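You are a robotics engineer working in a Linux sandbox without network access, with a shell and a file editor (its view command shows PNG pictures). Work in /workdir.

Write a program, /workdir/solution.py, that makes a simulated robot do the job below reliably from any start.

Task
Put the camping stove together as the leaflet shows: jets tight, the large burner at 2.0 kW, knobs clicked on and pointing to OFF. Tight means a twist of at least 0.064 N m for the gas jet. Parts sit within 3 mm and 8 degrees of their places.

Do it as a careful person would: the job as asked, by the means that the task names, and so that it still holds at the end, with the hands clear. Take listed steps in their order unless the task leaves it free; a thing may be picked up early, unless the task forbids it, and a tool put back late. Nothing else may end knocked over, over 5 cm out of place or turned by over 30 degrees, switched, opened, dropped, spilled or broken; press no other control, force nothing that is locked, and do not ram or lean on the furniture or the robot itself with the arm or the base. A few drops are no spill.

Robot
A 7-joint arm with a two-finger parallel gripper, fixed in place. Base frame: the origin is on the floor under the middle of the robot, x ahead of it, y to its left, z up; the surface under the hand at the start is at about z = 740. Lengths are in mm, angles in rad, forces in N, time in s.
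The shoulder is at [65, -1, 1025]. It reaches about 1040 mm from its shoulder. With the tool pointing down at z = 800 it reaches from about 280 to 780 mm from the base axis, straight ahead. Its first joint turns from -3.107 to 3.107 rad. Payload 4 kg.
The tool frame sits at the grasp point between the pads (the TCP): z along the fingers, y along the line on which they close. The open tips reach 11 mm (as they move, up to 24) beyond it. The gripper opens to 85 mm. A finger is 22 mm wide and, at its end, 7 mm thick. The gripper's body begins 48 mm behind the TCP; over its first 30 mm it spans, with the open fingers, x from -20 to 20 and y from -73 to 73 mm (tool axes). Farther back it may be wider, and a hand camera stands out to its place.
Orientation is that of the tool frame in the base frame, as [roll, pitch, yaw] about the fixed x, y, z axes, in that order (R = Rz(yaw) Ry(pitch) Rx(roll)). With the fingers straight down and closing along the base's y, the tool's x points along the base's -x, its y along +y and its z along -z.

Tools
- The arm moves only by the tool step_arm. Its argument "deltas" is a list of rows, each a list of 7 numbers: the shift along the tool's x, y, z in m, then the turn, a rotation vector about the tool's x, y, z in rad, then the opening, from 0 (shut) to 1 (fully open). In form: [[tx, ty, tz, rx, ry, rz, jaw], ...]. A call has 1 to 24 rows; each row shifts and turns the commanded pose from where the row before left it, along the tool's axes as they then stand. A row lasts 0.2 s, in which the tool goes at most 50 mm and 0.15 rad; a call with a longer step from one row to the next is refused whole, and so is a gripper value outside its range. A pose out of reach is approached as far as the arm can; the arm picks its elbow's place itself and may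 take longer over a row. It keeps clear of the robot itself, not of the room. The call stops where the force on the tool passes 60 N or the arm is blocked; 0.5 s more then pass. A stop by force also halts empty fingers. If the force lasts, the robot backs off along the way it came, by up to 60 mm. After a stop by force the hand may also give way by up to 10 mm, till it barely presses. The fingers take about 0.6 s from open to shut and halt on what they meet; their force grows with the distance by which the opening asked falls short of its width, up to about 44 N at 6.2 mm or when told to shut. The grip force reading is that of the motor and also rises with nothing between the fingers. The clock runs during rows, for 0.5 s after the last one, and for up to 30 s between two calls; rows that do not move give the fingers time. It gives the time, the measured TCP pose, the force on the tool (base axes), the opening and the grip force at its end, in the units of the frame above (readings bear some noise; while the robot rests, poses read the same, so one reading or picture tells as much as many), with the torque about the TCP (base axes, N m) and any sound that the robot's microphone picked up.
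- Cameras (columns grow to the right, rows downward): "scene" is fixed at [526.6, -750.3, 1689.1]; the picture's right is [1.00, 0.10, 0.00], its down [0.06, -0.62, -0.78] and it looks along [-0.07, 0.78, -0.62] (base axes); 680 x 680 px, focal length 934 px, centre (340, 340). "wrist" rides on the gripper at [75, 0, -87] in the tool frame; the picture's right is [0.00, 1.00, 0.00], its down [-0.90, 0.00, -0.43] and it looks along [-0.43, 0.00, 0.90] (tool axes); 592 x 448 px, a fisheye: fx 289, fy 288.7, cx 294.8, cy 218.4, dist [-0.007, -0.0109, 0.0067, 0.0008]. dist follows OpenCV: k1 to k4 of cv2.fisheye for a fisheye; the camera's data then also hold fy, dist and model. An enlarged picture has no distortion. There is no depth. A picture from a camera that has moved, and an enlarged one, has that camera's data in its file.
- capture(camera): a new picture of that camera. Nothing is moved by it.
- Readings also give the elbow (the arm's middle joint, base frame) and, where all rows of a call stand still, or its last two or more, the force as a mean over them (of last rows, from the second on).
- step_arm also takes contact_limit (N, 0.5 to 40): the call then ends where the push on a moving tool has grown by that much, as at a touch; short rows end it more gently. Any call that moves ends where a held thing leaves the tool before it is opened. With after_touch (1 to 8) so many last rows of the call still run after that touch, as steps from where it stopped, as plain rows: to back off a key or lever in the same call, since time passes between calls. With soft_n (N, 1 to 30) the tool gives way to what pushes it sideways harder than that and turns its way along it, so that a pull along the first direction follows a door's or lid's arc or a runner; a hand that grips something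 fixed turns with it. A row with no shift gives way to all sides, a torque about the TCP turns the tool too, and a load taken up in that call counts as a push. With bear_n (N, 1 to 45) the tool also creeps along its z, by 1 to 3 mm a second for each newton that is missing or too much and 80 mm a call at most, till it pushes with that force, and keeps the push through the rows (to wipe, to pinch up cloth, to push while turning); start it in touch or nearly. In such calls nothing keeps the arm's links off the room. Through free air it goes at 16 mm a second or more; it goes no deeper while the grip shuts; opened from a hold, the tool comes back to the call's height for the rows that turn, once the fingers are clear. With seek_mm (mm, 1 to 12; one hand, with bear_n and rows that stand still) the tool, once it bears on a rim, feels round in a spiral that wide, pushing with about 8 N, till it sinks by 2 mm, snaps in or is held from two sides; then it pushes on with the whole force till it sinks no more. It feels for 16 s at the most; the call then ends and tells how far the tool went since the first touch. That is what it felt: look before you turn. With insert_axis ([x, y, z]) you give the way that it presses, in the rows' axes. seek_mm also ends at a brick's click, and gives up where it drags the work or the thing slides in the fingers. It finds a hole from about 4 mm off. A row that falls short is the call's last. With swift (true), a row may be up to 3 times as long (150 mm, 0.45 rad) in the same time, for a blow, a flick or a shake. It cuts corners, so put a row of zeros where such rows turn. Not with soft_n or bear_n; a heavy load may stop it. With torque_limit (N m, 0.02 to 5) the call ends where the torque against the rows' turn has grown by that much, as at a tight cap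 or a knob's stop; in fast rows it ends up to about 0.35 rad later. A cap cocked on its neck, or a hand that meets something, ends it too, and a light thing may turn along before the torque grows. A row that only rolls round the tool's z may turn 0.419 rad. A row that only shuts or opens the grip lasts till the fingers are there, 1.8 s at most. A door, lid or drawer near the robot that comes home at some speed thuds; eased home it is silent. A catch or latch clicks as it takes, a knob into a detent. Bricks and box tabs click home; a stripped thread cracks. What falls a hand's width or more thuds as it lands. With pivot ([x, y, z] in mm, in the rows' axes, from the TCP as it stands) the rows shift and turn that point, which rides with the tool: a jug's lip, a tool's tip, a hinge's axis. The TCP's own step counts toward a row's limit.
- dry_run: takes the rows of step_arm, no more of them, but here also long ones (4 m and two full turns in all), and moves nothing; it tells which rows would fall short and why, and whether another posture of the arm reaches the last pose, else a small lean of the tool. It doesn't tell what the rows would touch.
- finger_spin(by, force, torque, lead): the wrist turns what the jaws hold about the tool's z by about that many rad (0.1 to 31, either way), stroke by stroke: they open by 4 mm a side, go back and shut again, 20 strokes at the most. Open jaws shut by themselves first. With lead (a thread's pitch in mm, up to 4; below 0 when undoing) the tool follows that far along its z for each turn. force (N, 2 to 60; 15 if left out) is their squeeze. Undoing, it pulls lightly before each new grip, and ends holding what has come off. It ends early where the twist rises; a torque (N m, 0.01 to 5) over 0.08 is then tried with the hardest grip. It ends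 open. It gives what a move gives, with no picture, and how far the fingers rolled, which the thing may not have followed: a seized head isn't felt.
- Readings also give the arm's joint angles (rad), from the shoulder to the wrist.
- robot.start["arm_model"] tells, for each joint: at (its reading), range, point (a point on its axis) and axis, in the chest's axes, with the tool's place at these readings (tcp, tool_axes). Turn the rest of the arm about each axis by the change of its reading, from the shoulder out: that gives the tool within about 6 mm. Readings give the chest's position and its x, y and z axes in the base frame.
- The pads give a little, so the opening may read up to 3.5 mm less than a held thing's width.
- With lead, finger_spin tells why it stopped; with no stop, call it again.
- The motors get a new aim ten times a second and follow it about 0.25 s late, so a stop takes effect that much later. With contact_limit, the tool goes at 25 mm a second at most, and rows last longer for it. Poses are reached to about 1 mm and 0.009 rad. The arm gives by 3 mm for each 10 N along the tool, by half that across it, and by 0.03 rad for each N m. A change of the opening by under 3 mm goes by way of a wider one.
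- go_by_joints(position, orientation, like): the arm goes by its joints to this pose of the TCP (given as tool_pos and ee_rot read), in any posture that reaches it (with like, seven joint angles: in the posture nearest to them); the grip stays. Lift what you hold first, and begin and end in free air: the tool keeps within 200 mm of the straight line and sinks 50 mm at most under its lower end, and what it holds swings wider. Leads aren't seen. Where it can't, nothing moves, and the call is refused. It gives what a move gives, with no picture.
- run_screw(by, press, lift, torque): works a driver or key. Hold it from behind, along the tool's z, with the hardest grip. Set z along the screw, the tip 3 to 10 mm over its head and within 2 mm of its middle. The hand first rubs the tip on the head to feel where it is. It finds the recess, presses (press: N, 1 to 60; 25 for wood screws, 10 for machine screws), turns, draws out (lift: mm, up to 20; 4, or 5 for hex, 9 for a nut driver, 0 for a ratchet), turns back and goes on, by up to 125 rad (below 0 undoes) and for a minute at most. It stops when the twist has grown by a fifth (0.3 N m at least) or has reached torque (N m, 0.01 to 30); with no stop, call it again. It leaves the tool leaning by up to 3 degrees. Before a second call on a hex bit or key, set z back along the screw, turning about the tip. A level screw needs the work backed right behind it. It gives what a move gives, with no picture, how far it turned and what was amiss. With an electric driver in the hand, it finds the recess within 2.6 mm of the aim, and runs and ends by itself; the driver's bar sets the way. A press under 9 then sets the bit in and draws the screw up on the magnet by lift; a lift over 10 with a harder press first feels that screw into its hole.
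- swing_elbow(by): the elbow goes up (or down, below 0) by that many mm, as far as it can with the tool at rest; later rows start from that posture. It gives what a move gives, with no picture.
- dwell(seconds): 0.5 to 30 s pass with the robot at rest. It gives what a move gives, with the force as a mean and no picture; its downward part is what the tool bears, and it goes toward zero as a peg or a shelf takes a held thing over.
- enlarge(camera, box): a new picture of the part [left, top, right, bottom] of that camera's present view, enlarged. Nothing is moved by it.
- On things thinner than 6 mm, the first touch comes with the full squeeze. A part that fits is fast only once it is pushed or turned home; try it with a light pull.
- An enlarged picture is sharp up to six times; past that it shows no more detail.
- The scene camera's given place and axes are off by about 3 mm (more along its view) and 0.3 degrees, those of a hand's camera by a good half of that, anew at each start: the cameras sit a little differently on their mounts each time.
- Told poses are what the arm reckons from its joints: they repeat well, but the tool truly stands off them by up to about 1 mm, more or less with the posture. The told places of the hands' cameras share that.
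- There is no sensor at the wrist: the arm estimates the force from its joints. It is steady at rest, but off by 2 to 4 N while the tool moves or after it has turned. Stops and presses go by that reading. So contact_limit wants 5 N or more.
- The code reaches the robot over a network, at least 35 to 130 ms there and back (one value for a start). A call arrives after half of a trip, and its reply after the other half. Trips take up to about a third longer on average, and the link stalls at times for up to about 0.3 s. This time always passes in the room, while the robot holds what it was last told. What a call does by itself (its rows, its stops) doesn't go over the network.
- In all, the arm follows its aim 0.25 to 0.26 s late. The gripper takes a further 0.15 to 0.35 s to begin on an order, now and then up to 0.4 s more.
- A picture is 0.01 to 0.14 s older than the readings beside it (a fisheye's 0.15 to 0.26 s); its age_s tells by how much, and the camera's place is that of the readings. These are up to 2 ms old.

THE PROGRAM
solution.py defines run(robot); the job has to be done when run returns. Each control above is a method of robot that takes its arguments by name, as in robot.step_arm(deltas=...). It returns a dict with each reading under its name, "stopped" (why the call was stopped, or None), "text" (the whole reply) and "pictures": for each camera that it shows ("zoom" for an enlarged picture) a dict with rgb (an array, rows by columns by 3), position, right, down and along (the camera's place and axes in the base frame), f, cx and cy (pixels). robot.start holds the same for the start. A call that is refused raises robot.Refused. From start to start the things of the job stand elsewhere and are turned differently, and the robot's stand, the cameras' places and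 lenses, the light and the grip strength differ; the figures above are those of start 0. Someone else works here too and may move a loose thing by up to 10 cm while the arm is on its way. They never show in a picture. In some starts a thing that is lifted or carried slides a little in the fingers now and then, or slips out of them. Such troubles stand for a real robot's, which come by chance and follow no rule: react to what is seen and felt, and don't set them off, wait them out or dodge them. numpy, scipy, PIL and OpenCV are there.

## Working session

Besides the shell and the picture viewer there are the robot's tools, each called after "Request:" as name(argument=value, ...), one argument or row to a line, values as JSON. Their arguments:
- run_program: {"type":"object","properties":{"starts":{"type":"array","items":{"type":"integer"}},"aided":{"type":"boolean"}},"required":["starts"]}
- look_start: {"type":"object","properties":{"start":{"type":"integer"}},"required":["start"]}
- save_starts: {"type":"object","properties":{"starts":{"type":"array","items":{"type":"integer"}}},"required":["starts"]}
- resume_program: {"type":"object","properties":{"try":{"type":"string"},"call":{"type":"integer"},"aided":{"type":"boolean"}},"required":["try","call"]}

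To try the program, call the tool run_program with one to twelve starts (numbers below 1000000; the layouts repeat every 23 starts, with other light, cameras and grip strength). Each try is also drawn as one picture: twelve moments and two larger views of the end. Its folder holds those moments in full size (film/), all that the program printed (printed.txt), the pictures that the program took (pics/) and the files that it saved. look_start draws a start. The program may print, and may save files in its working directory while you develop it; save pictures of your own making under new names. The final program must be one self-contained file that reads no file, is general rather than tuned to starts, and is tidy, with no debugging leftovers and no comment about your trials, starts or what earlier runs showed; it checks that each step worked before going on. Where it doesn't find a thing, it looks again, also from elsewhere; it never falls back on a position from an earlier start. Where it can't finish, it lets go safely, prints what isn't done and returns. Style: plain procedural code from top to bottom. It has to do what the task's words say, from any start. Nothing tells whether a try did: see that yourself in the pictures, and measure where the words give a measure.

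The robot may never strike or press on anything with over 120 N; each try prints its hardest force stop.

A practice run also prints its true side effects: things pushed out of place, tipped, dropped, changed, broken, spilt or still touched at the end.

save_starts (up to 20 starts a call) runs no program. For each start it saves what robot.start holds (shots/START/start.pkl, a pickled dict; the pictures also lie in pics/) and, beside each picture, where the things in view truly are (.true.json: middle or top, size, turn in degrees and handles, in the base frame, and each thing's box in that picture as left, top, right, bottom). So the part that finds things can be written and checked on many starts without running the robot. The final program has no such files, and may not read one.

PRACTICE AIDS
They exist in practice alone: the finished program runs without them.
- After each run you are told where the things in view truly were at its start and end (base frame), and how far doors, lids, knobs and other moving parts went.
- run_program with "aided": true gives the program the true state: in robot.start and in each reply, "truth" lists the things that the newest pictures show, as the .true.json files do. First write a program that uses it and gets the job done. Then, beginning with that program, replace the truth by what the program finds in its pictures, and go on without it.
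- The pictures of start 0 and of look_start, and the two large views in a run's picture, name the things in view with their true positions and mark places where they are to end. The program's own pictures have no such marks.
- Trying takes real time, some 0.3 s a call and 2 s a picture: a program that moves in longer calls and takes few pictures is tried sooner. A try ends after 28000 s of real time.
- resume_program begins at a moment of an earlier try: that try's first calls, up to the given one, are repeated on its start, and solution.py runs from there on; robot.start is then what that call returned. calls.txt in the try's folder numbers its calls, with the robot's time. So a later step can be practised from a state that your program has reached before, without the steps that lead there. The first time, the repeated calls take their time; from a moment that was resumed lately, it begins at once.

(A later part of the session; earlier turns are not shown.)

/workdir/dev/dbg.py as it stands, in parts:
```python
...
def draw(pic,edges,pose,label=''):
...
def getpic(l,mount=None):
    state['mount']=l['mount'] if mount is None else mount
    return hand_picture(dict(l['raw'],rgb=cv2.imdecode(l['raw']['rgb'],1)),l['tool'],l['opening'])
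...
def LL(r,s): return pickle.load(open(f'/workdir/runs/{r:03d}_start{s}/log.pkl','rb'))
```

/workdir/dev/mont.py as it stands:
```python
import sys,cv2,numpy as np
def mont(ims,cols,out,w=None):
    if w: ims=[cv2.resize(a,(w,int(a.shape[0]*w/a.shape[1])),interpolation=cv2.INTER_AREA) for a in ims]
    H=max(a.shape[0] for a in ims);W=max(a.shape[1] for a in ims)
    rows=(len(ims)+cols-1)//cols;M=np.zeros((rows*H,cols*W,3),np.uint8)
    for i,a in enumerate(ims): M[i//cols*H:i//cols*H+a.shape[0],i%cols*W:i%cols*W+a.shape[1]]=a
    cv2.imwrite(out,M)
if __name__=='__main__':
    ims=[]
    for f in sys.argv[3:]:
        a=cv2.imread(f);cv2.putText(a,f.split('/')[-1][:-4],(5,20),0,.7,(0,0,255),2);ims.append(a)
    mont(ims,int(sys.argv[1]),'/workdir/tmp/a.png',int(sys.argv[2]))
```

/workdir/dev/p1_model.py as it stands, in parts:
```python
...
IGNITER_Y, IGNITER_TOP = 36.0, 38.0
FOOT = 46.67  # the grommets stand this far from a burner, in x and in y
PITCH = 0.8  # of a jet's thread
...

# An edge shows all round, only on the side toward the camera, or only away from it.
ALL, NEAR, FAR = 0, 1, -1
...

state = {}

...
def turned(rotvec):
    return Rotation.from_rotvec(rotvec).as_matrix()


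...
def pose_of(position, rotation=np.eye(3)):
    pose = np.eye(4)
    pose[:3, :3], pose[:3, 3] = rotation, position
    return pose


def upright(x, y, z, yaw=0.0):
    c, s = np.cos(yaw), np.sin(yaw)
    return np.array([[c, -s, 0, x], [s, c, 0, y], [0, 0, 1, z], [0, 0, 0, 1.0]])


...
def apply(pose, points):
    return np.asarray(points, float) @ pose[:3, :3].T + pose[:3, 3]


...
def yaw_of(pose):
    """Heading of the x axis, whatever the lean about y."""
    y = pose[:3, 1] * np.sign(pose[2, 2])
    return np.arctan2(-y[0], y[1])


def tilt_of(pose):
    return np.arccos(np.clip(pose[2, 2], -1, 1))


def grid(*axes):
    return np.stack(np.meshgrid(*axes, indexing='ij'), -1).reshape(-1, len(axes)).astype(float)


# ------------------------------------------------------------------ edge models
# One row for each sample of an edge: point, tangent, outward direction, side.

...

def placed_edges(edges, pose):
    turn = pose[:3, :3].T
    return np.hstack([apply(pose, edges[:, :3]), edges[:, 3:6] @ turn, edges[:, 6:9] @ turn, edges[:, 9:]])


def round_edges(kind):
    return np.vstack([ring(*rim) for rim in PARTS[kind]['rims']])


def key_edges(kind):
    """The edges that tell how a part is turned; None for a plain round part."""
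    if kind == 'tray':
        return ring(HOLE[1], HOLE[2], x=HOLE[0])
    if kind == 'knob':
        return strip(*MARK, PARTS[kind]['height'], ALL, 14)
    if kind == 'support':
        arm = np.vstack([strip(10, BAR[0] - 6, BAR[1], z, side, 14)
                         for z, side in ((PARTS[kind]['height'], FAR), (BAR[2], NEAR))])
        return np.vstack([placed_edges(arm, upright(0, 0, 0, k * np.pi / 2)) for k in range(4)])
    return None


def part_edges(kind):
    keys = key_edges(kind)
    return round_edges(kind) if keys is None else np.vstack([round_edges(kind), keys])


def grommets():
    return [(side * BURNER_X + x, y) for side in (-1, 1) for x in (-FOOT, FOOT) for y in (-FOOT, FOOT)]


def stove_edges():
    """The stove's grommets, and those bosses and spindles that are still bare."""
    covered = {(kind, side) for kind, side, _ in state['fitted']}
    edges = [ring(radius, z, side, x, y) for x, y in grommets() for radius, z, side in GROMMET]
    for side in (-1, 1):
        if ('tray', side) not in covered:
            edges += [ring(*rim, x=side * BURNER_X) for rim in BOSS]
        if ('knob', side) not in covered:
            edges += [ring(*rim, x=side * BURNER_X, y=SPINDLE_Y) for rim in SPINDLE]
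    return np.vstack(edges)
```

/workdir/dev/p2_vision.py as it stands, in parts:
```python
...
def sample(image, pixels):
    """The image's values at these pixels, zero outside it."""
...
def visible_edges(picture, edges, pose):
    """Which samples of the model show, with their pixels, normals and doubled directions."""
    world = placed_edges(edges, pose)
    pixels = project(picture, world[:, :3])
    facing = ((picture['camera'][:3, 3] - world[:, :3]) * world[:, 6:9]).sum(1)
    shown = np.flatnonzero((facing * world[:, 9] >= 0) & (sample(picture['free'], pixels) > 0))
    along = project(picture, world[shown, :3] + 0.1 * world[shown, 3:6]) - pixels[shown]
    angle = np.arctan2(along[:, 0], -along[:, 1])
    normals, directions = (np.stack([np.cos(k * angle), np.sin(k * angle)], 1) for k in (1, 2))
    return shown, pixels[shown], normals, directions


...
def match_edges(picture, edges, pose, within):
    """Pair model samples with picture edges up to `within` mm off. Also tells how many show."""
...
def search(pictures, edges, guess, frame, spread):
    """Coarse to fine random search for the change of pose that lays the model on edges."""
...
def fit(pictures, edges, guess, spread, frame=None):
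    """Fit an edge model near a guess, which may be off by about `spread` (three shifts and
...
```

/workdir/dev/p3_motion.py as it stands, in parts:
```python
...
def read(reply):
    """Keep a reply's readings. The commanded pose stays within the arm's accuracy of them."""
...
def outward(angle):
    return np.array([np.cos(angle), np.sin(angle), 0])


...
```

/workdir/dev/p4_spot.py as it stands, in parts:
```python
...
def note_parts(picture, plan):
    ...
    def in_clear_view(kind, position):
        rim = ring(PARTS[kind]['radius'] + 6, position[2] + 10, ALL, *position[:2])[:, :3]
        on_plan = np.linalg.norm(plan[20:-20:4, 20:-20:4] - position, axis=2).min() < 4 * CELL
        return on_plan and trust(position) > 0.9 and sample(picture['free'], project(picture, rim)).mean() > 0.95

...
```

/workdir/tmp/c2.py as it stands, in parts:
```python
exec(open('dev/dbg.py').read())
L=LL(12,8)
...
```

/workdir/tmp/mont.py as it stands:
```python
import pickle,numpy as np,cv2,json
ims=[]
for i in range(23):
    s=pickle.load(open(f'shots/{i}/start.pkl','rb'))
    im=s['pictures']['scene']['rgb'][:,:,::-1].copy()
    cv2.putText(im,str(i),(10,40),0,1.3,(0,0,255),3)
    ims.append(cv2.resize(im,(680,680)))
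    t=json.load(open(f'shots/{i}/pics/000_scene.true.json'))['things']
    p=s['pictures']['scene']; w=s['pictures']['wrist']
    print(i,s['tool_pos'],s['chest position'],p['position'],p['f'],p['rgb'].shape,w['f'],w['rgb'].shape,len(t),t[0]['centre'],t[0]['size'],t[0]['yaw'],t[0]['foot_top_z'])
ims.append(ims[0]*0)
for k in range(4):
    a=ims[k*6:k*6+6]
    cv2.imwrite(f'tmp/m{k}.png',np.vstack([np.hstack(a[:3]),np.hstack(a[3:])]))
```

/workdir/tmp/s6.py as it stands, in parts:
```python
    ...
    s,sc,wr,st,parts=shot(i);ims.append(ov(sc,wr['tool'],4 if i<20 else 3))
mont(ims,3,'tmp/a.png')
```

Request:
run_program(
  starts=[0,3,8,17],
  aided=true,
)

```text
start 0: the program ran to its end; ended at 204 s after 83 calls; force stops 0; side effects: none; picture: runs/015_start0/film.png
truly, at the start (base frame, mm): stove body middle [390.0, 450.0, 786.0], turned -44.0 degrees; drip tray middle [74.0, 555.0, 749.0], turned -12.0 degrees; mixing tube middle [-86.0, 620.0, 753.0], turned -157.0 degrees; large burner crown middle [543.0, 12.0, 748.0], turned 48.0 degrees; large burner cap middle [-45.0, 757.0, 748.0], turned -75.0 degrees; pan support middle [210.0, 681.0, 775.0], turned -25.0 degrees; drip tray middle [468.0, 161.0, 749.0], turned -137.0 degrees; mixing tube middle [172.0, 443.0, 753.0], turned -9.0 degrees; small burner crown middle [76.0, 731.0, 748.0], turned 161.0 degrees; small burner cap middle [735.0, 132.0, 748.0], turned -120.0 degrees; pan support middle [690.0, 292.0, 775.0], turned -118.0 degrees; gas jet middle [281.0, 285.0, 747.0], turned -87.0 degrees; control knob middle [197.0, 369.0, 750.0], turned 116.0 degrees; gas jet middle [310.0, 227.0, 747.0], turned -103.0 degrees; control knob middle [350.0, 262.0, 750.0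], turned -118.0 degrees
truly, at the end (base frame, mm): stove body middle [390.0, 450.0, 786.0], turned -44.0 degrees; drip tray middle [74.0, 555.0, 749.0], turned -12.0 degrees; mixing tube middle [-86.0, 620.0, 753.0], turned -157.0 degrees; large burner crown middle [543.0, 12.0, 748.0], turned 48.0 degrees; large burner cap middle [-45.0, 757.0, 748.0], turned -75.0 degrees; pan support middle [210.0, 681.0, 775.0], turned -25.0 degrees; drip tray middle [468.0, 161.0, 749.0], turned -137.0 degrees; mixing tube middle [172.0, 443.0, 753.0], turned -9.0 degrees; small burner crown middle [28.0, 693.0, 760.0], turned -27.0 degrees; small burner cap middle [735.0, 132.0, 748.0], turned -120.0 degrees; pan support middle [690.0, 292.0, 775.0], turned -118.0 degrees; gas jet middle [281.0, 285.0, 747.0], turned -87.0 degrees; control knob middle [197.0, 369.0, 750.0], turned 116.0 degrees; gas jet middle [563.0, 106.0, 747.0], turned 103.0 degrees; control knob middle [350.0, 262.0, 750.0], turned -118.0 degrees
jet leans [-0.20645043 -0.5       ] [1.6131508 1.1      ] tilt 1.5999999999999999 [ 4.  -0.  22.5]
left 0.16924299542290555 [1.07, 0.942, 0.661, 1.712, -0.539, 1.23, 0.365] [-0.08  1.09 -0.09]
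0.0
left 0.9518403213598958 [-0.435, 1.283, -0.208, 1.21, -0.717, 1.389, 2.489] [-0.89  1.49  2.58]
[566. 100. 756.] {'name': 'gas jet', 'centre': [348.0, 157.0, 747.0], 'size': [14.0, 14.0, 14.0], 'yaw': -103.0, 'tilt': 0, 'foot_top_z': [740.0, 754.0]}
jet leans [-2.04151897 -0.9       ] [1.61409113 1.1       ] tilt 1.9999999999999998 [ 9.   0.  20.5]
left 0.4227739395530534 [-0.464, 0.956, -0.188, 2.311, -1.285, 0.714, 0.086] [-1.34  0.87  0.15]
13.7
left 0.8518403213598731 [-0.822, 1.813, -1.553, 1.187, 0.681, 1.354, 1.581] [-0.89  1.49  2.58]
[565. 100. 761.] {'name': 'gas jet', 'centre': [563.0, 106.0, 747.0], 'size': [14.0, 14.0, 14.0], 'yaw': 103.0, 'tilt': 87, 'foot_top_z': [739.0, 754.0]}
small crown leans [ 2.10645691 -0.7       ] [-0.53623431  0.9       ] tilt 1.5999999999999996 [ 4.   0.  18.6]
left 0.11243168424323358 [1.541, 1.325, -0.789, 0.974, 1.585, 1.33, 1.166] [0.86 0.96 1.32]
39.6
left 0.04036495245259175 [1.433, 1.183, -0.737, 1.698, 2.14, 1.166, -2.309] [ 1.99  0.66 -2.65]
[ 37. 689. 761.] {'name': 'small burner crown', 'centre': [28.0, 693.0, 760.0], 'size': [39.0, 39.0, 16.0], 'yaw': -27.0, 'tilt': 90, 'foot_top_z': [733.0, 787.0]}
small crown leans [-0.5365008 -0.1      ] [-1.06384463  0.9       ] tilt 2.570796326794896 [ 0.  -0.  16.6]
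      t 201.9 [25.1, 687.0, 870.7] F [1.2, -0.7, -0.1] o 51.6 ['out of reach, approached as far as the arm can: row 11 (row 11: joint 7 at its end (1 is at the shoulder); short by 1.0 mm and 0.122 rad)']
      t 202.7 [25.6, 685.7, 865.1] F [1.4, 0.2, -0.8] o 51.6 ['out of reach, approached as far as the arm can: row 1 (row 1: joint 7 at its end (1 is at the shoulder); short by 6.0 mm and 0.052 rad)']
      t 203.5 [25.2, 685.9, 860.9] F [1.5, 0.5, 0.0] o 51.6 ['out of reach, approached as far as the arm can: row 1 (row 1: joint 7 at its end (1 is at the shoulder); short by 7.0 mm and 0.052 rad)']
TROUBLE the arm fell short of its aim
real time 207

start 3: the program ran to its end; ended at 230 s after 98 calls; force stops 0; side effects: none; picture: runs/015_start3/film.png
truly, at the start (base frame, mm): stove body middle [419.0, 486.0, 786.0], turned -44.0 degrees; drip tray middle [131.0, 584.0, 749.0], turned 16.0 degrees; mixing tube middle [178.0, 416.0, 753.0], turned -12.0 degrees; large burner crown middle [613.0, 45.0, 748.0], turned -57.0 degrees; large burner cap middle [77.0, 794.0, 748.0], turned 15.0 degrees; pan support middle [245.0, 716.0, 775.0], turned -25.0 degrees; drip tray middle [626.0, 250.0, 749.0], turned -137.0 degrees; mixing tube middle [266.0, 339.0, 753.0], turned 84.0 degrees; small burner crown middle [-24.0, 659.0, 748.0], turned -72.0 degrees; small burner cap middle [751.0, 157.0, 748.0], turned 67.0 degrees; pan support middle [749.0, 393.0, 775.0], turned 69.0 degrees; gas jet middle [245.0, 402.0, 747.0], turned -96.0 degrees; control knob middle [223.0, 464.0, 750.0], turned -136.0 degrees; gas jet middle [429.0, 255.0, 747.0], turned 168.0 degrees; control knob middle [362.0, 275.0, 750.0], turned -44.0 degrees
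truly, at the end (base frame, mm): stove body middle [419.0, 486.0, 786.0], turned -44.0 degrees; drip tray middle [131.0, 584.0, 749.0], turned 16.0 degrees; mixing tube middle [178.0, 416.0, 753.0], turned -12.0 degrees; large burner crown middle [613.0, 45.0, 748.0], turned -57.0 degrees; large burner cap middle [77.0, 794.0, 748.0], turned 15.0 degrees; pan support middle [245.0, 716.0, 775.0], turned -25.0 degrees; drip tray middle [626.0, 250.0, 749.0], turned -137.0 degrees; mixing tube middle [503.0, 201.0, 753.0], turned -62.0 degrees; small burner crown middle [-24.0, 659.0, 748.0], turned -72.0 degrees; small burner cap middle [698.0, 143.0, 748.0], turned 67.0 degrees; pan support middle [749.0, 393.0, 775.0], turned 69.0 degrees; gas jet middle [245.0, 402.0, 747.0], turned -96.0 degrees; control knob middle [223.0, 464.0, 750.0], turned -136.0 degrees; gas jet middle [429.0, 255.0, 747.0], turned 168.0 degrees; control knob middle [362.0, 275.0, 750.0], turned -44.0 degrees
tube leans [ 0.02067786 -0.5       ] [2.12312038 1.1       ] tilt 1.5999999999999999 [ 0.   0.  18.1]
left -0.057842039115371335 [1.274, 0.977, 0.44, 1.463, -0.316, 1.288, 0.297] [0.01 1.25 0.01]
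23.6
left 0.2876824380035714 [-0.101, 1.482, -0.447, 0.731, -0.248, 1.817, 2.407] [-0.61  1.89  2.58]
[498. 194. 752.] {'name': 'mixing tube', 'centre': [498.0, 194.0, 752.0], 'size': [23.0, 23.0, 26.0], 'yaw': -126.0, 'tilt': 90, 'foot_top_z': [737.0, 767.0]}
tube leans [-1.06160326  0.7       ] [-1.01809457 -0.9       ] tilt 3.112388980384688 [-4.  -0.  18.1]
left -0.02952641137255796 [1.321, 0.956, 0.684, 1.984, -2.644, -0.325, 1.152] [ 1.27  0.74 -2.65]
23.6
left 0.6963213140409152 [-0.26, 1.536, -1.134, 0.892, -2.712, -1.655, 2.044] [-0.53  1.68 -0.55]
[504. 201. 756.] {'name': 'mixing tube', 'centre': [503.0, 201.0, 753.0], 'size': [23.0, 23.0, 26.0], 'yaw': -62.0, 'tilt': 180, 'foot_top_z': [740.0, 766.0]}
small cap leans [-1.78818788 -0.5       ] [1.59899245 1.1       ] tilt 1.5999999999999999 [ 4.  -0.  18.3]
left -1.0487344311690094 [0.077, 1.257, 0.243, 0.71, -0.764, 1.286, -1.311] [-0.53  1.23 -1.38]
42.0
left 0.297096924160428 [-0.368, 1.67, -1.082, 0.415, 0.093, 1.614, 1.909] [-0.96  1.72  2.14]
[690. 134. 761.] {'name': 'small burner cap', 'centre': [689.0, 133.0, 761.0], 'size': [42.0, 42.0, 16.0], 'yaw': -168.0, 'tilt': 90, 'foot_top_z': [734.0, 789.0]}
small cap leans [ 1.55374475 -0.8       ] [0.53272799 0.8       ] tilt 3.1123889803846803 [-0.  -0.  16.3]
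left 0.013152458445688353 [0.555, 1.302, -0.003, 0.757, 0.749, 1.456, 0.99] [0.75 1.46 0.99]
42.0
left 1.4945228610658887 [-0.496, 1.133, -0.744, 1.768, 0.061, -0.113, 0.974] [-1.95  0.57  2.62]
[697. 142. 752.] {'name': 'small burner cap', 'centre': [698.0, 143.0, 748.0], 'size': [42.0, 42.0, 16.0], 'yaw': 67.0, 'tilt': 180, 'foot_top_z': [740.0, 756.0]}
real time 224

start 8: the program crashed; ended at 0 s after 1 calls; force stops 0; side effects: none; picture: runs/015_start8/film.png
truly, at the start (base frame, mm): stove body middle [344.0, 471.0, 786.0], turned -44.0 degrees; drip tray middle [93.0, 648.0, 749.0], turned 37.0 degrees; mixing tube middle [59.0, 489.0, 753.0], turned -104.0 degrees; large burner crown middle [591.0, 175.0, 748.0], turned 105.0 degrees; large burner cap middle [-48.0, 771.0, 748.0], turned 75.0 degrees; pan support middle [179.0, 789.0, 775.0], turned -35.0 degrees; drip tray middle [464.0, 204.0, 749.0], turned -133.0 degrees; mixing tube middle [208.0, 361.0, 753.0], turned 92.0 degrees; small burner crown middle [-26.0, 677.0, 748.0], turned 49.0 degrees; small burner cap middle [489.0, 48.0, 748.0], turned 125.0 degrees; pan support middle [620.0, 360.0, 775.0], turned 133.0 degrees; gas jet middle [246.0, 318.0, 747.0], turned 147.0 degrees; control knob middle [110.0, 439.0, 750.0], turned 73.0 degrees; gas jet middle [225.0, 285.0, 747.0], turned 146.0 degrees; control knob middle [314.0, 266.0, 750.0], turned 24.0 degrees
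truly, at the end (base frame, mm): stove body middle [344.0, 471.0, 786.0], turned -44.0 degrees; drip tray middle [93.0, 648.0, 749.0], turned 37.0 degrees; mixing tube middle [59.0, 489.0, 753.0], turned -104.0 degrees; large burner crown middle [591.0, 175.0, 748.0], turned 105.0 degrees; large burner cap middle [-48.0, 771.0, 748.0], turned 75.0 degrees; pan support middle [179.0, 789.0, 775.0], turned -35.0 degrees; drip tray middle [464.0, 204.0, 749.0], turned -133.0 degrees; mixing tube middle [208.0, 361.0, 753.0], turned 92.0 degrees; small burner crown middle [-26.0, 677.0, 748.0], turned 49.0 degrees; small burner cap middle [489.0, 48.0, 748.0], turned 125.0 degrees; pan support middle [620.0, 360.0, 775.0], turned 133.0 degrees; gas jet middle [246.0, 318.0, 747.0], turned 147.0 degrees; control knob middle [110.0, 439.0, 750.0], turned 73.0 degrees; gas jet middle [225.0, 285.0, 747.0], turned 146.0 degrees; control knob middle [314.0, 266.0, 750.0], turned 24.0 degrees
real time 0
Traceback (most recent call last):
  File "solution.py", line 1305, in run
    try: _run(robot)
         ~~~~^^^^^^^
  File "solution.py", line 1243, in run
    begin(robot);go_home()
                 ~~~~~~~^^
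  File "solution.py", line 539, in go_home
    reply = state['robot'].go_by_joints(position=home[:3, 3].tolist(), orientation=[np.pi, 0.0, angle],
Refused: it found no way there; nothing moved

start 17: the program crashed; ended at 128 s after 54 calls; force stops 0; side effects: none; picture: runs/015_start17/film.png
truly, at the start (base frame, mm): stove body middle [485.0, 485.0, 786.0], turned -45.0 degrees; drip tray middle [166.0, 607.0, 749.0], turned 2.0 degrees; mixing tube middle [290.0, 438.0, 753.0], turned -135.0 degrees; large burner crown middle [753.0, 189.0, 748.0], turned -64.0 degrees; large burner cap middle [128.0, 765.0, 748.0], turned 178.0 degrees; pan support middle [347.0, 770.0, 775.0], turned -32.0 degrees; drip tray middle [624.0, 218.0, 749.0], turned -124.0 degrees; mixing tube middle [624.0, 53.0, 753.0], turned 34.0 degrees; small burner crown middle [63.0, 714.0, 748.0], turned 5.0 degrees; small burner cap middle [543.0, 106.0, 748.0], turned -115.0 degrees; pan support middle [835.0, 316.0, 775.0], turned -77.0 degrees; gas jet middle [307.0, 381.0, 747.0], turned -60.0 degrees; control knob middle [218.0, 485.0, 750.0], turned 21.0 degrees; gas jet middle [435.0, 286.0, 747.0], turned 19.0 degrees; control knob middle [461.0, 198.0, 750.0], turned 5.0 degrees
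truly, at the end (base frame, mm): 
large cap leans [0.0897057 0.7      ] [-1.54836849 -0.9       ] tilt 1.5999999999999996 [-4.   0.  15.9]
left -0.13142740986654644 [1.386, 1.04, -0.117, 1.407, -0.867, 0.005, 1.033] [-1.58  0.08  1.67]
56.0
left -0.15567522849482884 [-0.127, 1.468, 0.578, 0.483, -1.365, 1.759, -1.004] [-0.82  1.63 -1.07]
[721.  85. 768.] {'name': 'large burner cap', 'centre': [722.0, 85.0, 768.0], 'size': [56.0, 56.0, 16.0], 'yaw': 7.0, 'tilt': 90, 'foot_top_z': [738.0, 798.0]}
large cap leans [ 1.55286836 -0.8       ] [0.53117959 0.8       ] tilt 3.1123889803846803 [-0.   0.  13.9]
left 0.026583586551851113 [0.372, 1.414, -0.417, 0.536, 1.14, 1.649, 1.009] [0.74 1.55 1.08]
55.6
left 1.2055217281447312 [-0.522, 1.112, -0.66, 1.714, 0.679, -0.101, 0.305] [-1.91  0.56  2.56]
real time 124
Traceback (most recent call last):
  File "solution.py", line 1305, in run
    try: _run(robot)
         ~~~~^^^^^^^
  File "solution.py", line 1267, in run
    t=min(t,key=lambda o:np.linalg.norm(o['centre']-c));print(c.round(),t)
ValueError: min() iterable argument is empty
```

```bash
cd /workdir
cat > tmp/c3.py <<'EOF'
exec(open('dev/dbg.py').read())
ims=[]
for s in (0,3,17):
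    for l in LL(15,s):
        if l['tag'] and l['raw'].get('model')!='fisheye':
            im=getpic(l)['rgb'][:,:,::-1].copy();im=(255*(im/255)**.7).astype(np.uint8)
            cv2.putText(im,'%s %.1f'%l['tag'][:2],(5,35),0,1.2,(0,0,255),2);ims.append(im)
mont(ims,6,'tmp/a.png',300)
EOF
python3 tmp/c3.py
```

```text
(no output)
```

View /workdir/tmp/a.png

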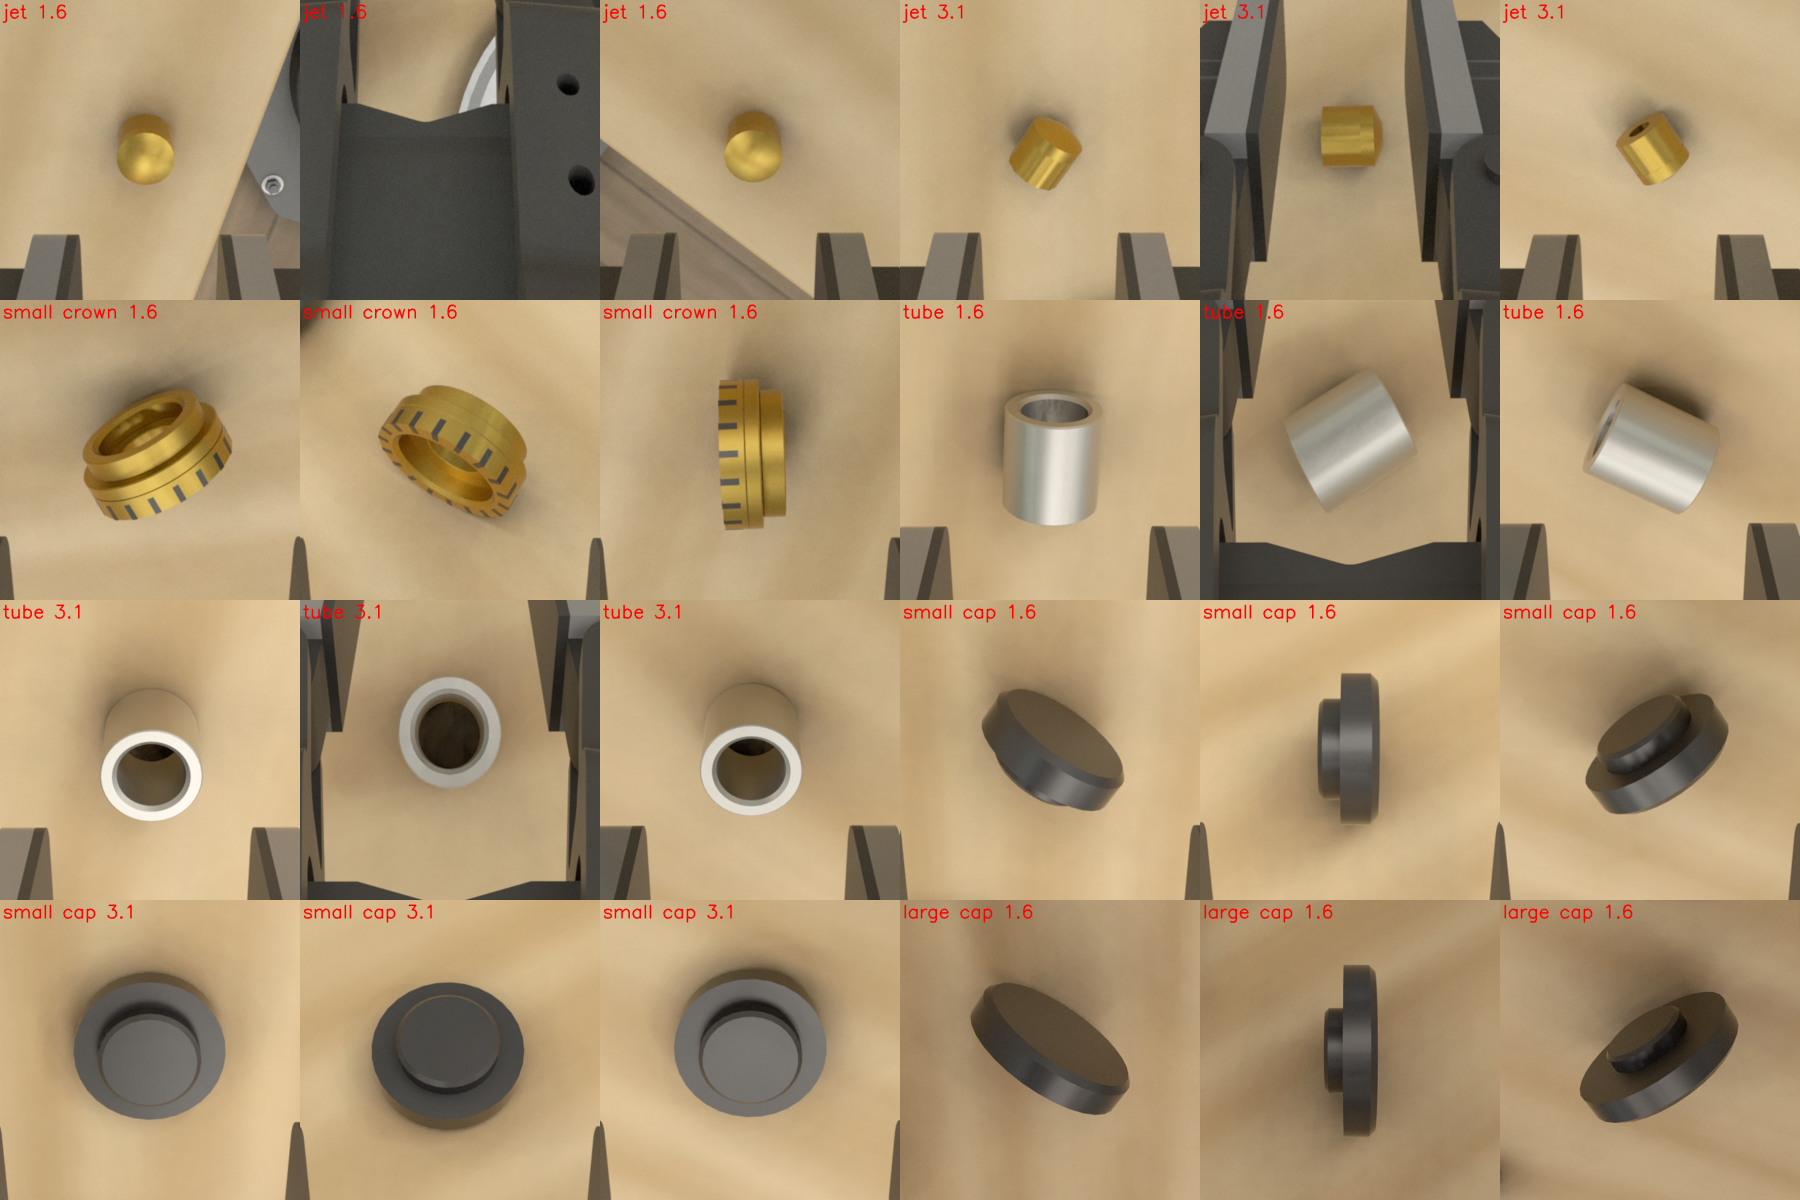

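```bash
cd /workdir && python3 - <<'EOF'
def sub(f,a,b):
    s=open(f).read(); assert s.count(a)==1,(f,a,s.count(a)); open(f,'w').write(s.replace(a,b))
f='dev/p1_model.py'
s=open(f).read()
a=s.index("# An edge shows all round");b=s.index("state = {}")
s=s[:a]+'''# An edge shows where the camera sees its wall (outer 1, inner -1) or its end (top 1, underside -1).
TOP, BRIM, FOOT, UNDER, FAR, OUTLINE = (0, 1), (1, 1), (1, -1), (0, -1), (-1, 0), (0, 0)

# width: where it is gripped. hold: height of the finger tips on it. seat: height of
# its underside over the deck. entry: how far it slides on. rims: (radius, z, type).
CROWN = [(15.73, 16, TOP), (14.55, 14.75, TOP), (8.2, 9.9, TOP), (16.5, 0, UNDER), (13.5, 0, UNDER)]
CAP = [(12.7, 0, UNDER), (13.7, 1, UNDER)]
PARTS = {
    'jet': dict(radius=7, height=14, width=13.8, hold=3.5, seat=6, entry=9,
                rims=[(6.9, 14, BRIM), (6.76, 2.1, FOOT), (3, 2.1, UNDER)]),
    'tray': dict(radius=55, height=18, width=33, hold=5, seat=0, entry=38,
                 rims=[(55.2, 7, BRIM), (53.0, 7, TOP), (49.1, 1.8, TOP),
                       (17.25, 18, BRIM), (13.8, 18, TOP), (12.75, 16.5, TOP)]),
    'tube': dict(radius=12, height=26, width=23.7, hold=14.5, seat=6, entry=14,
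                 rims=[(11.63, 26, BRIM), (12, 0.2, FOOT), (9.18, 26, TOP), (8.15, 25, TOP),
                       (9.18, 0, UNDER), (8.15, 1, UNDER)]),
    'large crown': dict(radius=27, height=16, width=53.6, hold=3, seat=26, entry=12,
                        rims=[(27, 16, BRIM), (26.95, 6.2, FOOT)] + CROWN),
    'small crown': dict(radius=20, height=16, width=39.7, hold=3, seat=26, entry=12,
                        rims=[(20, 16, BRIM), (19.9, 6.2, FOOT)] + CROWN),
    'large cap': dict(radius=28, height=16, width=55.4, hold=5, seat=36, entry=6,
                      rims=[(27.95, 14, BRIM), (27.95, 6, FOOT), (26, 16, BRIM)] + CAP),
    'small cap': dict(radius=21, height=16, width=41.5, hold=5, seat=36, entry=6,
                      rims=[(20.95, 14, BRIM), (20.95, 6, FOOT), (18.96, 16, BRIM)] + CAP),
    'support': dict(radius=69, height=70, width=5, hold=56, seat=0, entry=8,
                    rims=[(68, 24, FAR), (68, 20, FOOT), (64.1, 23, FOOT), (64.1, 20, FAR)]),
    'knob': dict(radius=17, height=20, width=33.5, hold=3.5, seat=2, entry=13.5,
                 rims=[(17, 17.9, BRIM), (17.05, 0.1, FOOT), (15, 20, BRIM)]),
}
BAR = (68.5, 2.55, 58.2)  # a support's bar: half length, half width, height of its underside
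HOLE = (36.2, 7.5, 1.5)  # the tray's hole for the igniter: x, radius, height
MARK = (1.5, 14.0, 1.4)  # the knob's mark: from x, to x, half width
GROMMET = [(8.45, 8.0, FAR), (6.2, 8.0, TOP), (8.55, 0.2, FOOT)]
BOSS = [(11.2, 6.0, TOP), (11.9, 4.8, TOP)]
SPINDLE = [(8.85, 1.5, TOP), (2.05, 14.0, TOP)]

'''+s[b:]
s=s.replace("FOOT = 46.67  #","SQUARE = 46.67  #").replace("(-FOOT, FOOT)","(-SQUARE, SQUARE)")
a=s.index("# One row for each sample");b=s.index("def placed_edges")
s=s[:a]+'''# One row for each sample of an edge: point, tangent, outward direction, type.

def ring(radius, z, shows=TOP, x=0.0, y=0.0):
    angle = np.linspace(0, 2 * np.pi, int(np.clip(5 * radius, 24, 80)), endpoint=False)
    c, s, o = np.cos(angle), np.sin(angle), 0 * angle
    return np.stack([x + radius * c, y + radius * s, z + o, -s, c, o, c, s, o, shows[0] + o, shows[1] + o], 1)


def strip(start, end, half_width, z, shows, count):
    """The two long edges of a strip along x."""
    return np.array([[x, sign * half_width, z, 1, 0, 0, 0, sign, 0, *shows]
                     for sign in (-1, 1) for x in np.linspace(start, end, count)])


'''+s[b:]
s=s.replace("PARTS[kind]['height'], ALL, 14)","PARTS[kind]['height'], TOP, 14)")
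s=s.replace("BAR[1], z, side, 14)","BAR[1], z, shows, 14)").replace("for z, side in ((PARTS[kind]['height'], FAR), (BAR[2], NEAR))","for z, shows in ((PARTS[kind]['height'], FAR), (BAR[2], FOOT))")
s=s.replace("[ring(radius, z, side, x, y) for x, y in grommets() for radius, z, side in GROMMET]","[ring(*rim, x, y) for x, y in grommets() for rim in GROMMET]")
s=s.replace('''def key_edges(kind):''','''def body_edges(kind):
    """A part's rims, and the outline of the wall between the first two of them."""
    (_, high, _), (radius, low, _) = PARTS[kind]['rims'][:2]
    wall = [[radius * np.cos(angle), radius * np.sin(angle), z, 0, 0, 1, np.cos(angle), np.sin(angle), 0, *OUTLINE]
            for angle, z in grid(np.radians(np.arange(0, 360, 15)), np.arange(low + 1, high - 1, 1.4))]
    return np.vstack([round_edges(kind), *wall])


def key_edges(kind):''')
open(f,'w').write(s)
sub('dev/p4_spot.py',"position[2] + 10, ALL,","position[2] + 10, TOP,")
sub('dev/p2_vision.py','''    facing = ((picture['camera'][:3, 3] - world[:, :3]) * world[:, 6:9]).sum(1)
    shown = np.flatnonzero((facing * world[:, 9] >= 0) & (sample(picture['free'], pixels) > 0))
''','''    sight = picture['camera'][:3, 3] - world[:, :3]
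    sight /= np.linalg.norm(sight, axis=1, keepdims=True)
    wall, end = (sight * world[:, 6:9]).sum(1), sight @ pose[:3, 2]
    grazing = ~world[:, 9:].any(1) & (np.abs(wall) < 0.13 * np.sqrt(1.0001 - end ** 2)) & (np.abs(end) < 0.9)
    facing = (wall * world[:, 9] > 0) | (end * world[:, 10] > 0.2) | grazing
    shown = np.flatnonzero(facing & (sample(picture['free'], pixels) > 0))
''')
EOF
cat > tmp/c4.py <<'EOF'
exec(open('dev/dbg.py').read())
ims=[]
from itertools import groupby
for s in (0,3,17):
    Ls=[l for l in LL(15,s) if l['tag'] and l['raw'].get('model')!='fisheye']
    for key,g in groupby(Ls,lambda l:l['tag'][:2]):
        g=list(g);kind,want,pose=g[0]['tag']
        if key==('jet',np.pi/2): continue
        pics=[getpic(l) for l in g];h=PARTS[kind]['height']
        c={('jet',3.14):(563,106,747),('small crown',np.pi/2):(28,693,760),('tube',np.pi/2):(498,194,752),('tube',3.14):(503,201,753),('small cap',np.pi/2):(689,133,761),('small cap',3.14):(698,143,748),('large cap',np.pi/2):(722,85,768)}[key]
        tilt=np.pi/2 if kind=='jet' else want
        G=upright(*c,np.arctan2(pose[1,2],pose[0,2]))@pose_of((0,0,0),turned([0,tilt,0]))@upright(0,0,-h/2)
        t=time.time();T,q=fit(pics,body_edges(kind),G,(2,2,2,.15,.15,0),G@upright(0,0,h/2));print(key,apply(T,(0,0,h/2)),np.degrees(tilt_of(T)),q,time.time()-t)
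        # free each rim
        for r,z,ty in PARTS[kind]['rims']:
            best=[]
            for dr in np.arange(-1.2,1.21,.1):
                for dz in np.arange(-1,1.1,.25):
                    m=[match_edges(p,ring(r+dr,z+dz,ty),T,.15) for p in pics[::2]]
                    n=sum(x[1] for x in m)
                    best.append((sum(len(x[0][0]) for x in m)/max(n,10)-.03*abs(dr)-.1*abs(dz),r+dr,z+dz,n))
            b=max(best)
            if b[3] and ty in (UNDER,FOOT): print('   ',(r,z,ty),'->',np.round(b,2))
        ims+=[draw(p,body_edges(kind),T)[120:480,116:476] for p in pics]
mont(ims,6,'tmp/a.png',300)
EOF
python3 tmp/c4.py
```

```text
('jet', 3.14) [563.69 108.1  747.93] 87.17865061490208 0.7745098039215687 0.669705867767334
    (6.76, 2.1, (1, -1)) -> [ 0.76  6.76  2.1  49.  ]
    (3, 2.1, (0, -1)) -> [ 0.99  2.8   2.1  24.  ]
('small crown', 1.5707963267948966) [ 28.95 693.53 761.05] 90.33035403711449 0.5628654970760234 0.8001322746276855
    (19.9, 6.2, (1, -1)) -> [  0.63  19.9    6.2  118.  ]
    (16.5, 0, (0, -1)) -> [ 0.9  16.9   0.25 80.  ]
    (13.5, 0, (0, -1)) -> [ 0.86 13.6   0.   68.  ]
('tube', 1.5707963267948966) [497.12 194.4  752.91] 90.89356348067726 0.7208588957055214 0.6264586448669434
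    (12, 0.2, (1, -1)) -> [ 0.75 12.    0.45 58.  ]
('tube', 3.14) [503.21 201.9  752.54] 179.17377210155342 0.6729957805907173 0.77828049659729
    (12, 0.2, (1, -1)) -> [  0.59  11.8    0.2  118.  ]
    (9.18, 0, (0, -1)) -> [ 0.58  9.18  0.   90.  ]
    (8.15, 1, (0, -1)) -> [ 0.71  8.15  1.   80.  ]
('small cap', 1.5707963267948966) [688.6  133.79 760.7 ] 90.0700892551857 0.5400641025641025 0.8565394878387451
    (20.95, 6, (1, -1)) -> [  0.38  20.95   6.   117.  ]
    (12.7, 0, (0, -1)) -> [ 0.38 12.    0.   60.  ]
    (13.7, 1, (0, -1)) -> [ 0.37 14.9   0.75 74.  ]
('small cap', 3.14) [698.05 143.59 747.21] 179.27509568275985 0.6888361045130641 0.8685224056243896
    (20.95, 6, (1, -1)) -> [  1.    20.95   6.   160.  ]
    (12.7, 0, (0, -1)) -> [  0.98  12.8    0.   128.  ]
    (13.7, 1, (0, -1)) -> [  0.93  14.     1.25 140.  ]
('large cap', 1.5707963267948966) [722.94  85.31 768.25] 89.86734523330719 0.6532905296950241 0.8163681030273438
    (27.95, 6, (1, -1)) -> [  0.83  27.85   6.   117.  ]
    (12.7, 0, (0, -1)) -> [ 0.76 12.8   0.   64.  ]
    (13.7, 1, (0, -1)) -> [ 0.63 12.8   0.   63.  ]
```

View /workdir/tmp/a.png

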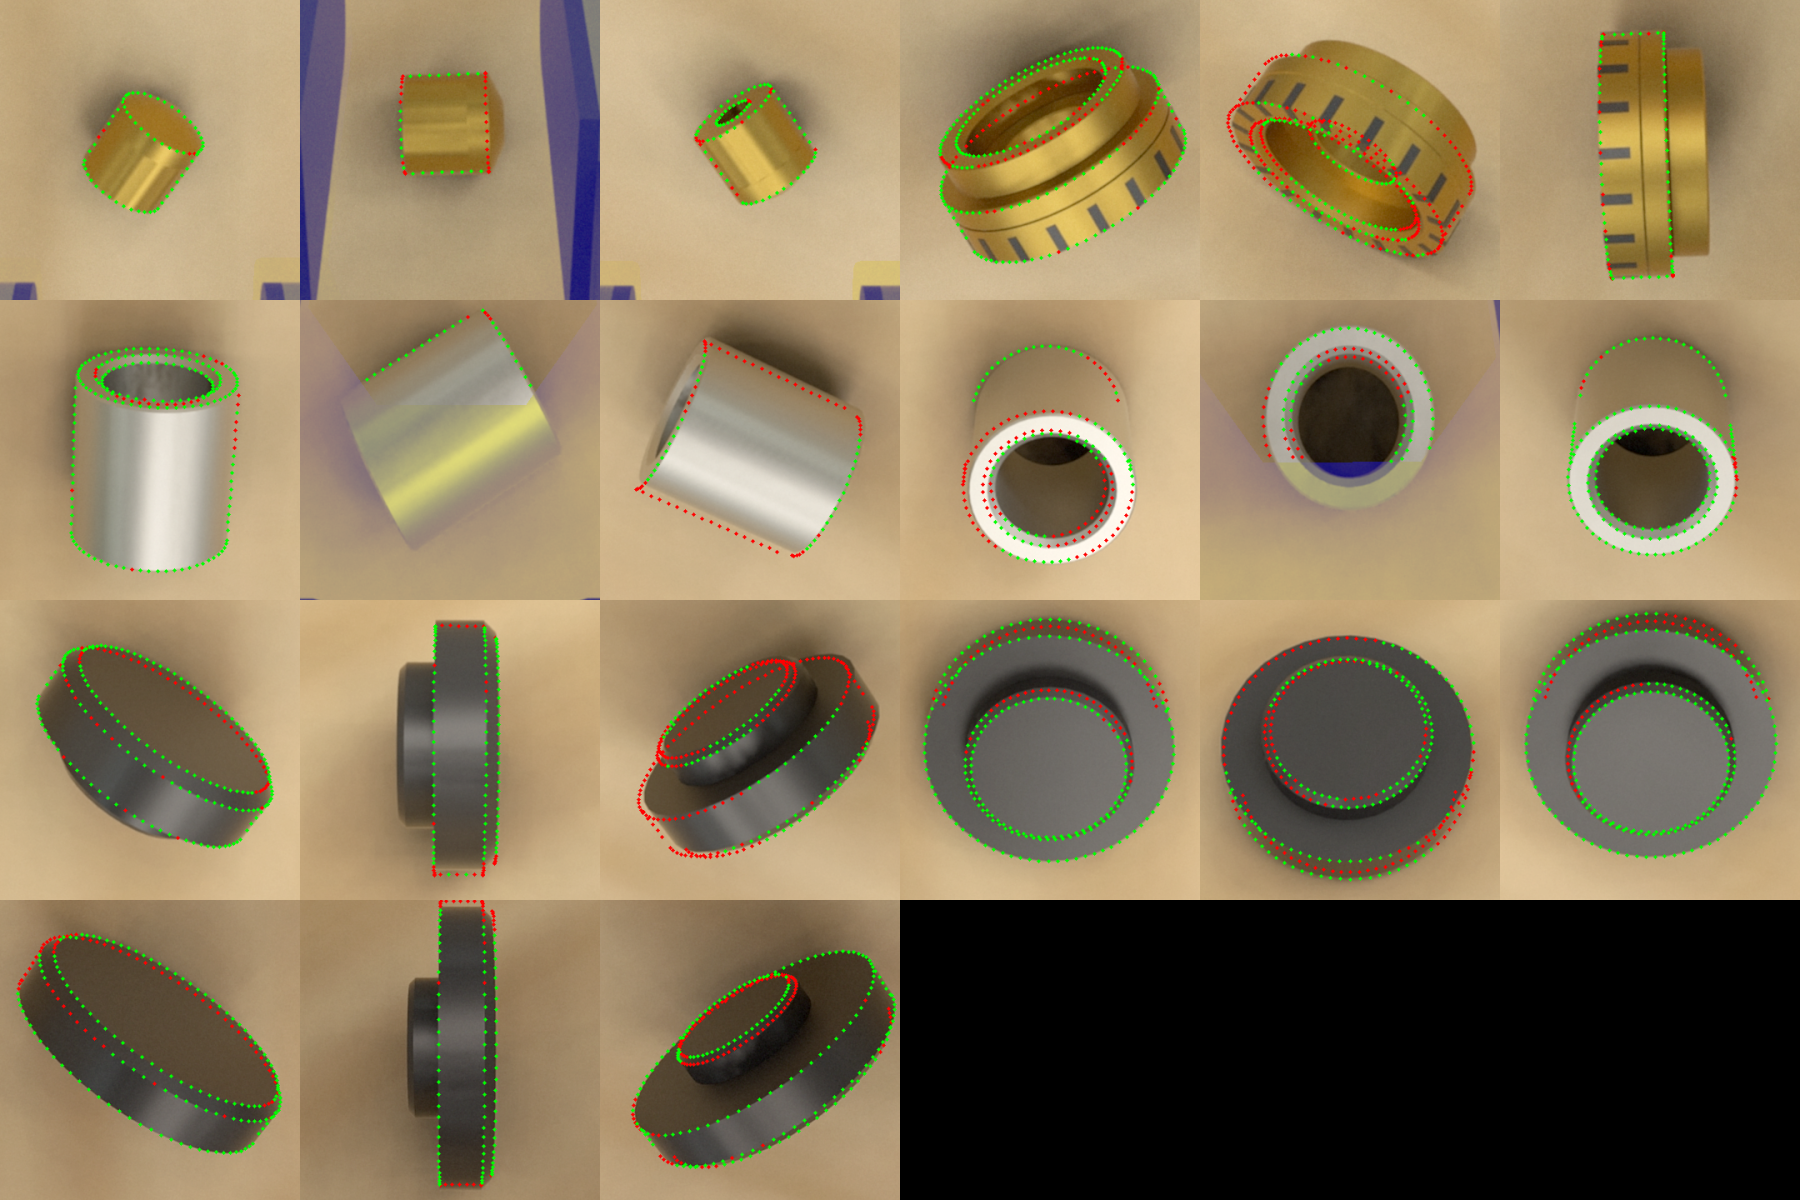

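```bash
cd /workdir && sed -i 's/(16.5, 0, UNDER), (13.5, 0, UNDER)/(16.8, 0, UNDER), (13.6, 0, UNDER)/; s/(12.7, 0, UNDER), (13.7, 1, UNDER)/(12.8, 0, UNDER), (14, 1.2, UNDER)/; s/(3, 2.1, UNDER)/(2.8, 2.1, UNDER)/' dev/p1_model.py
cat > tmp/c5.py <<'EOF'
exec(open('dev/dbg.py').read())
import re
res={}
for s in (1,4,5,6,10,13,17):
    L=LL(12,s);txt=open(f'runs/012_start{s}/printed.txt').read().split('\n')
    for i,l in enumerate(txt):
        if l.startswith('== ') and 'support' not in l:
            kind=l[3:].rsplit(' ',1)[0]
            ids=sorted({int(m.group(1)) for x in txt[i+1:i+6] for m in [re.search(r'measure_part \[(\d+)\]',x)] if m})[:2]
            a,b=[L[k] for k in ids]
            out=[]
            for x in (a,b):
                p=getpic(x);G=x['fits'][-1]['T'].copy();G[2,3]=x['stove'][2,3]-54
                T,q=fit([p],part_edges(kind),G,(1,1,0.001,0,0,0.01));out.append(T)
            T2,q2=fit([p],part_edges(kind),G,(2,2,3,0,0,0.01))
            h=outward(yaw_of(b['tool']))
            res.setdefault(kind,[]).append(((out[1]-out[0])[:3,3]@h,T2[2,3]-G[2,3],q,q2))
for k,v in res.items(): print(k,np.mean(v,0),np.std(v,0),np.min(v,0)[2:])
EOF
python3 tmp/c5.py
```

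```text
jet [ 1.29 -0.46  0.92  0.93] [0.54 0.85 0.22 0.2 ] [0.14 0.22]
tray [ 0.09 -0.61  0.85  0.91] [0.39 0.47 0.11 0.02] [0.47 0.86]
tube [ 0.08 -0.34  0.99  0.98] [0.5  0.38 0.02 0.02] [0.95 0.95]
large crown [-0.19 -0.2   0.96  0.97] [0.24 0.41 0.01 0.01] [0.95 0.96]
small crown [ 0.12 -0.46  0.97  0.99] [0.27 0.62 0.03 0.  ] [0.89 0.98]
large cap [-0.23 -1.3   0.69  0.88] [0.32 0.78 0.18 0.03] [0.49 0.84]
small cap [ 0.13 -0.08  0.8   0.79] [0.26 0.82 0.3  0.3 ] [0.08 0.08]
knob [ 0.03 -0.44  0.95  0.93] [0.36 0.54 0.03 0.03] [0.9  0.88]
```

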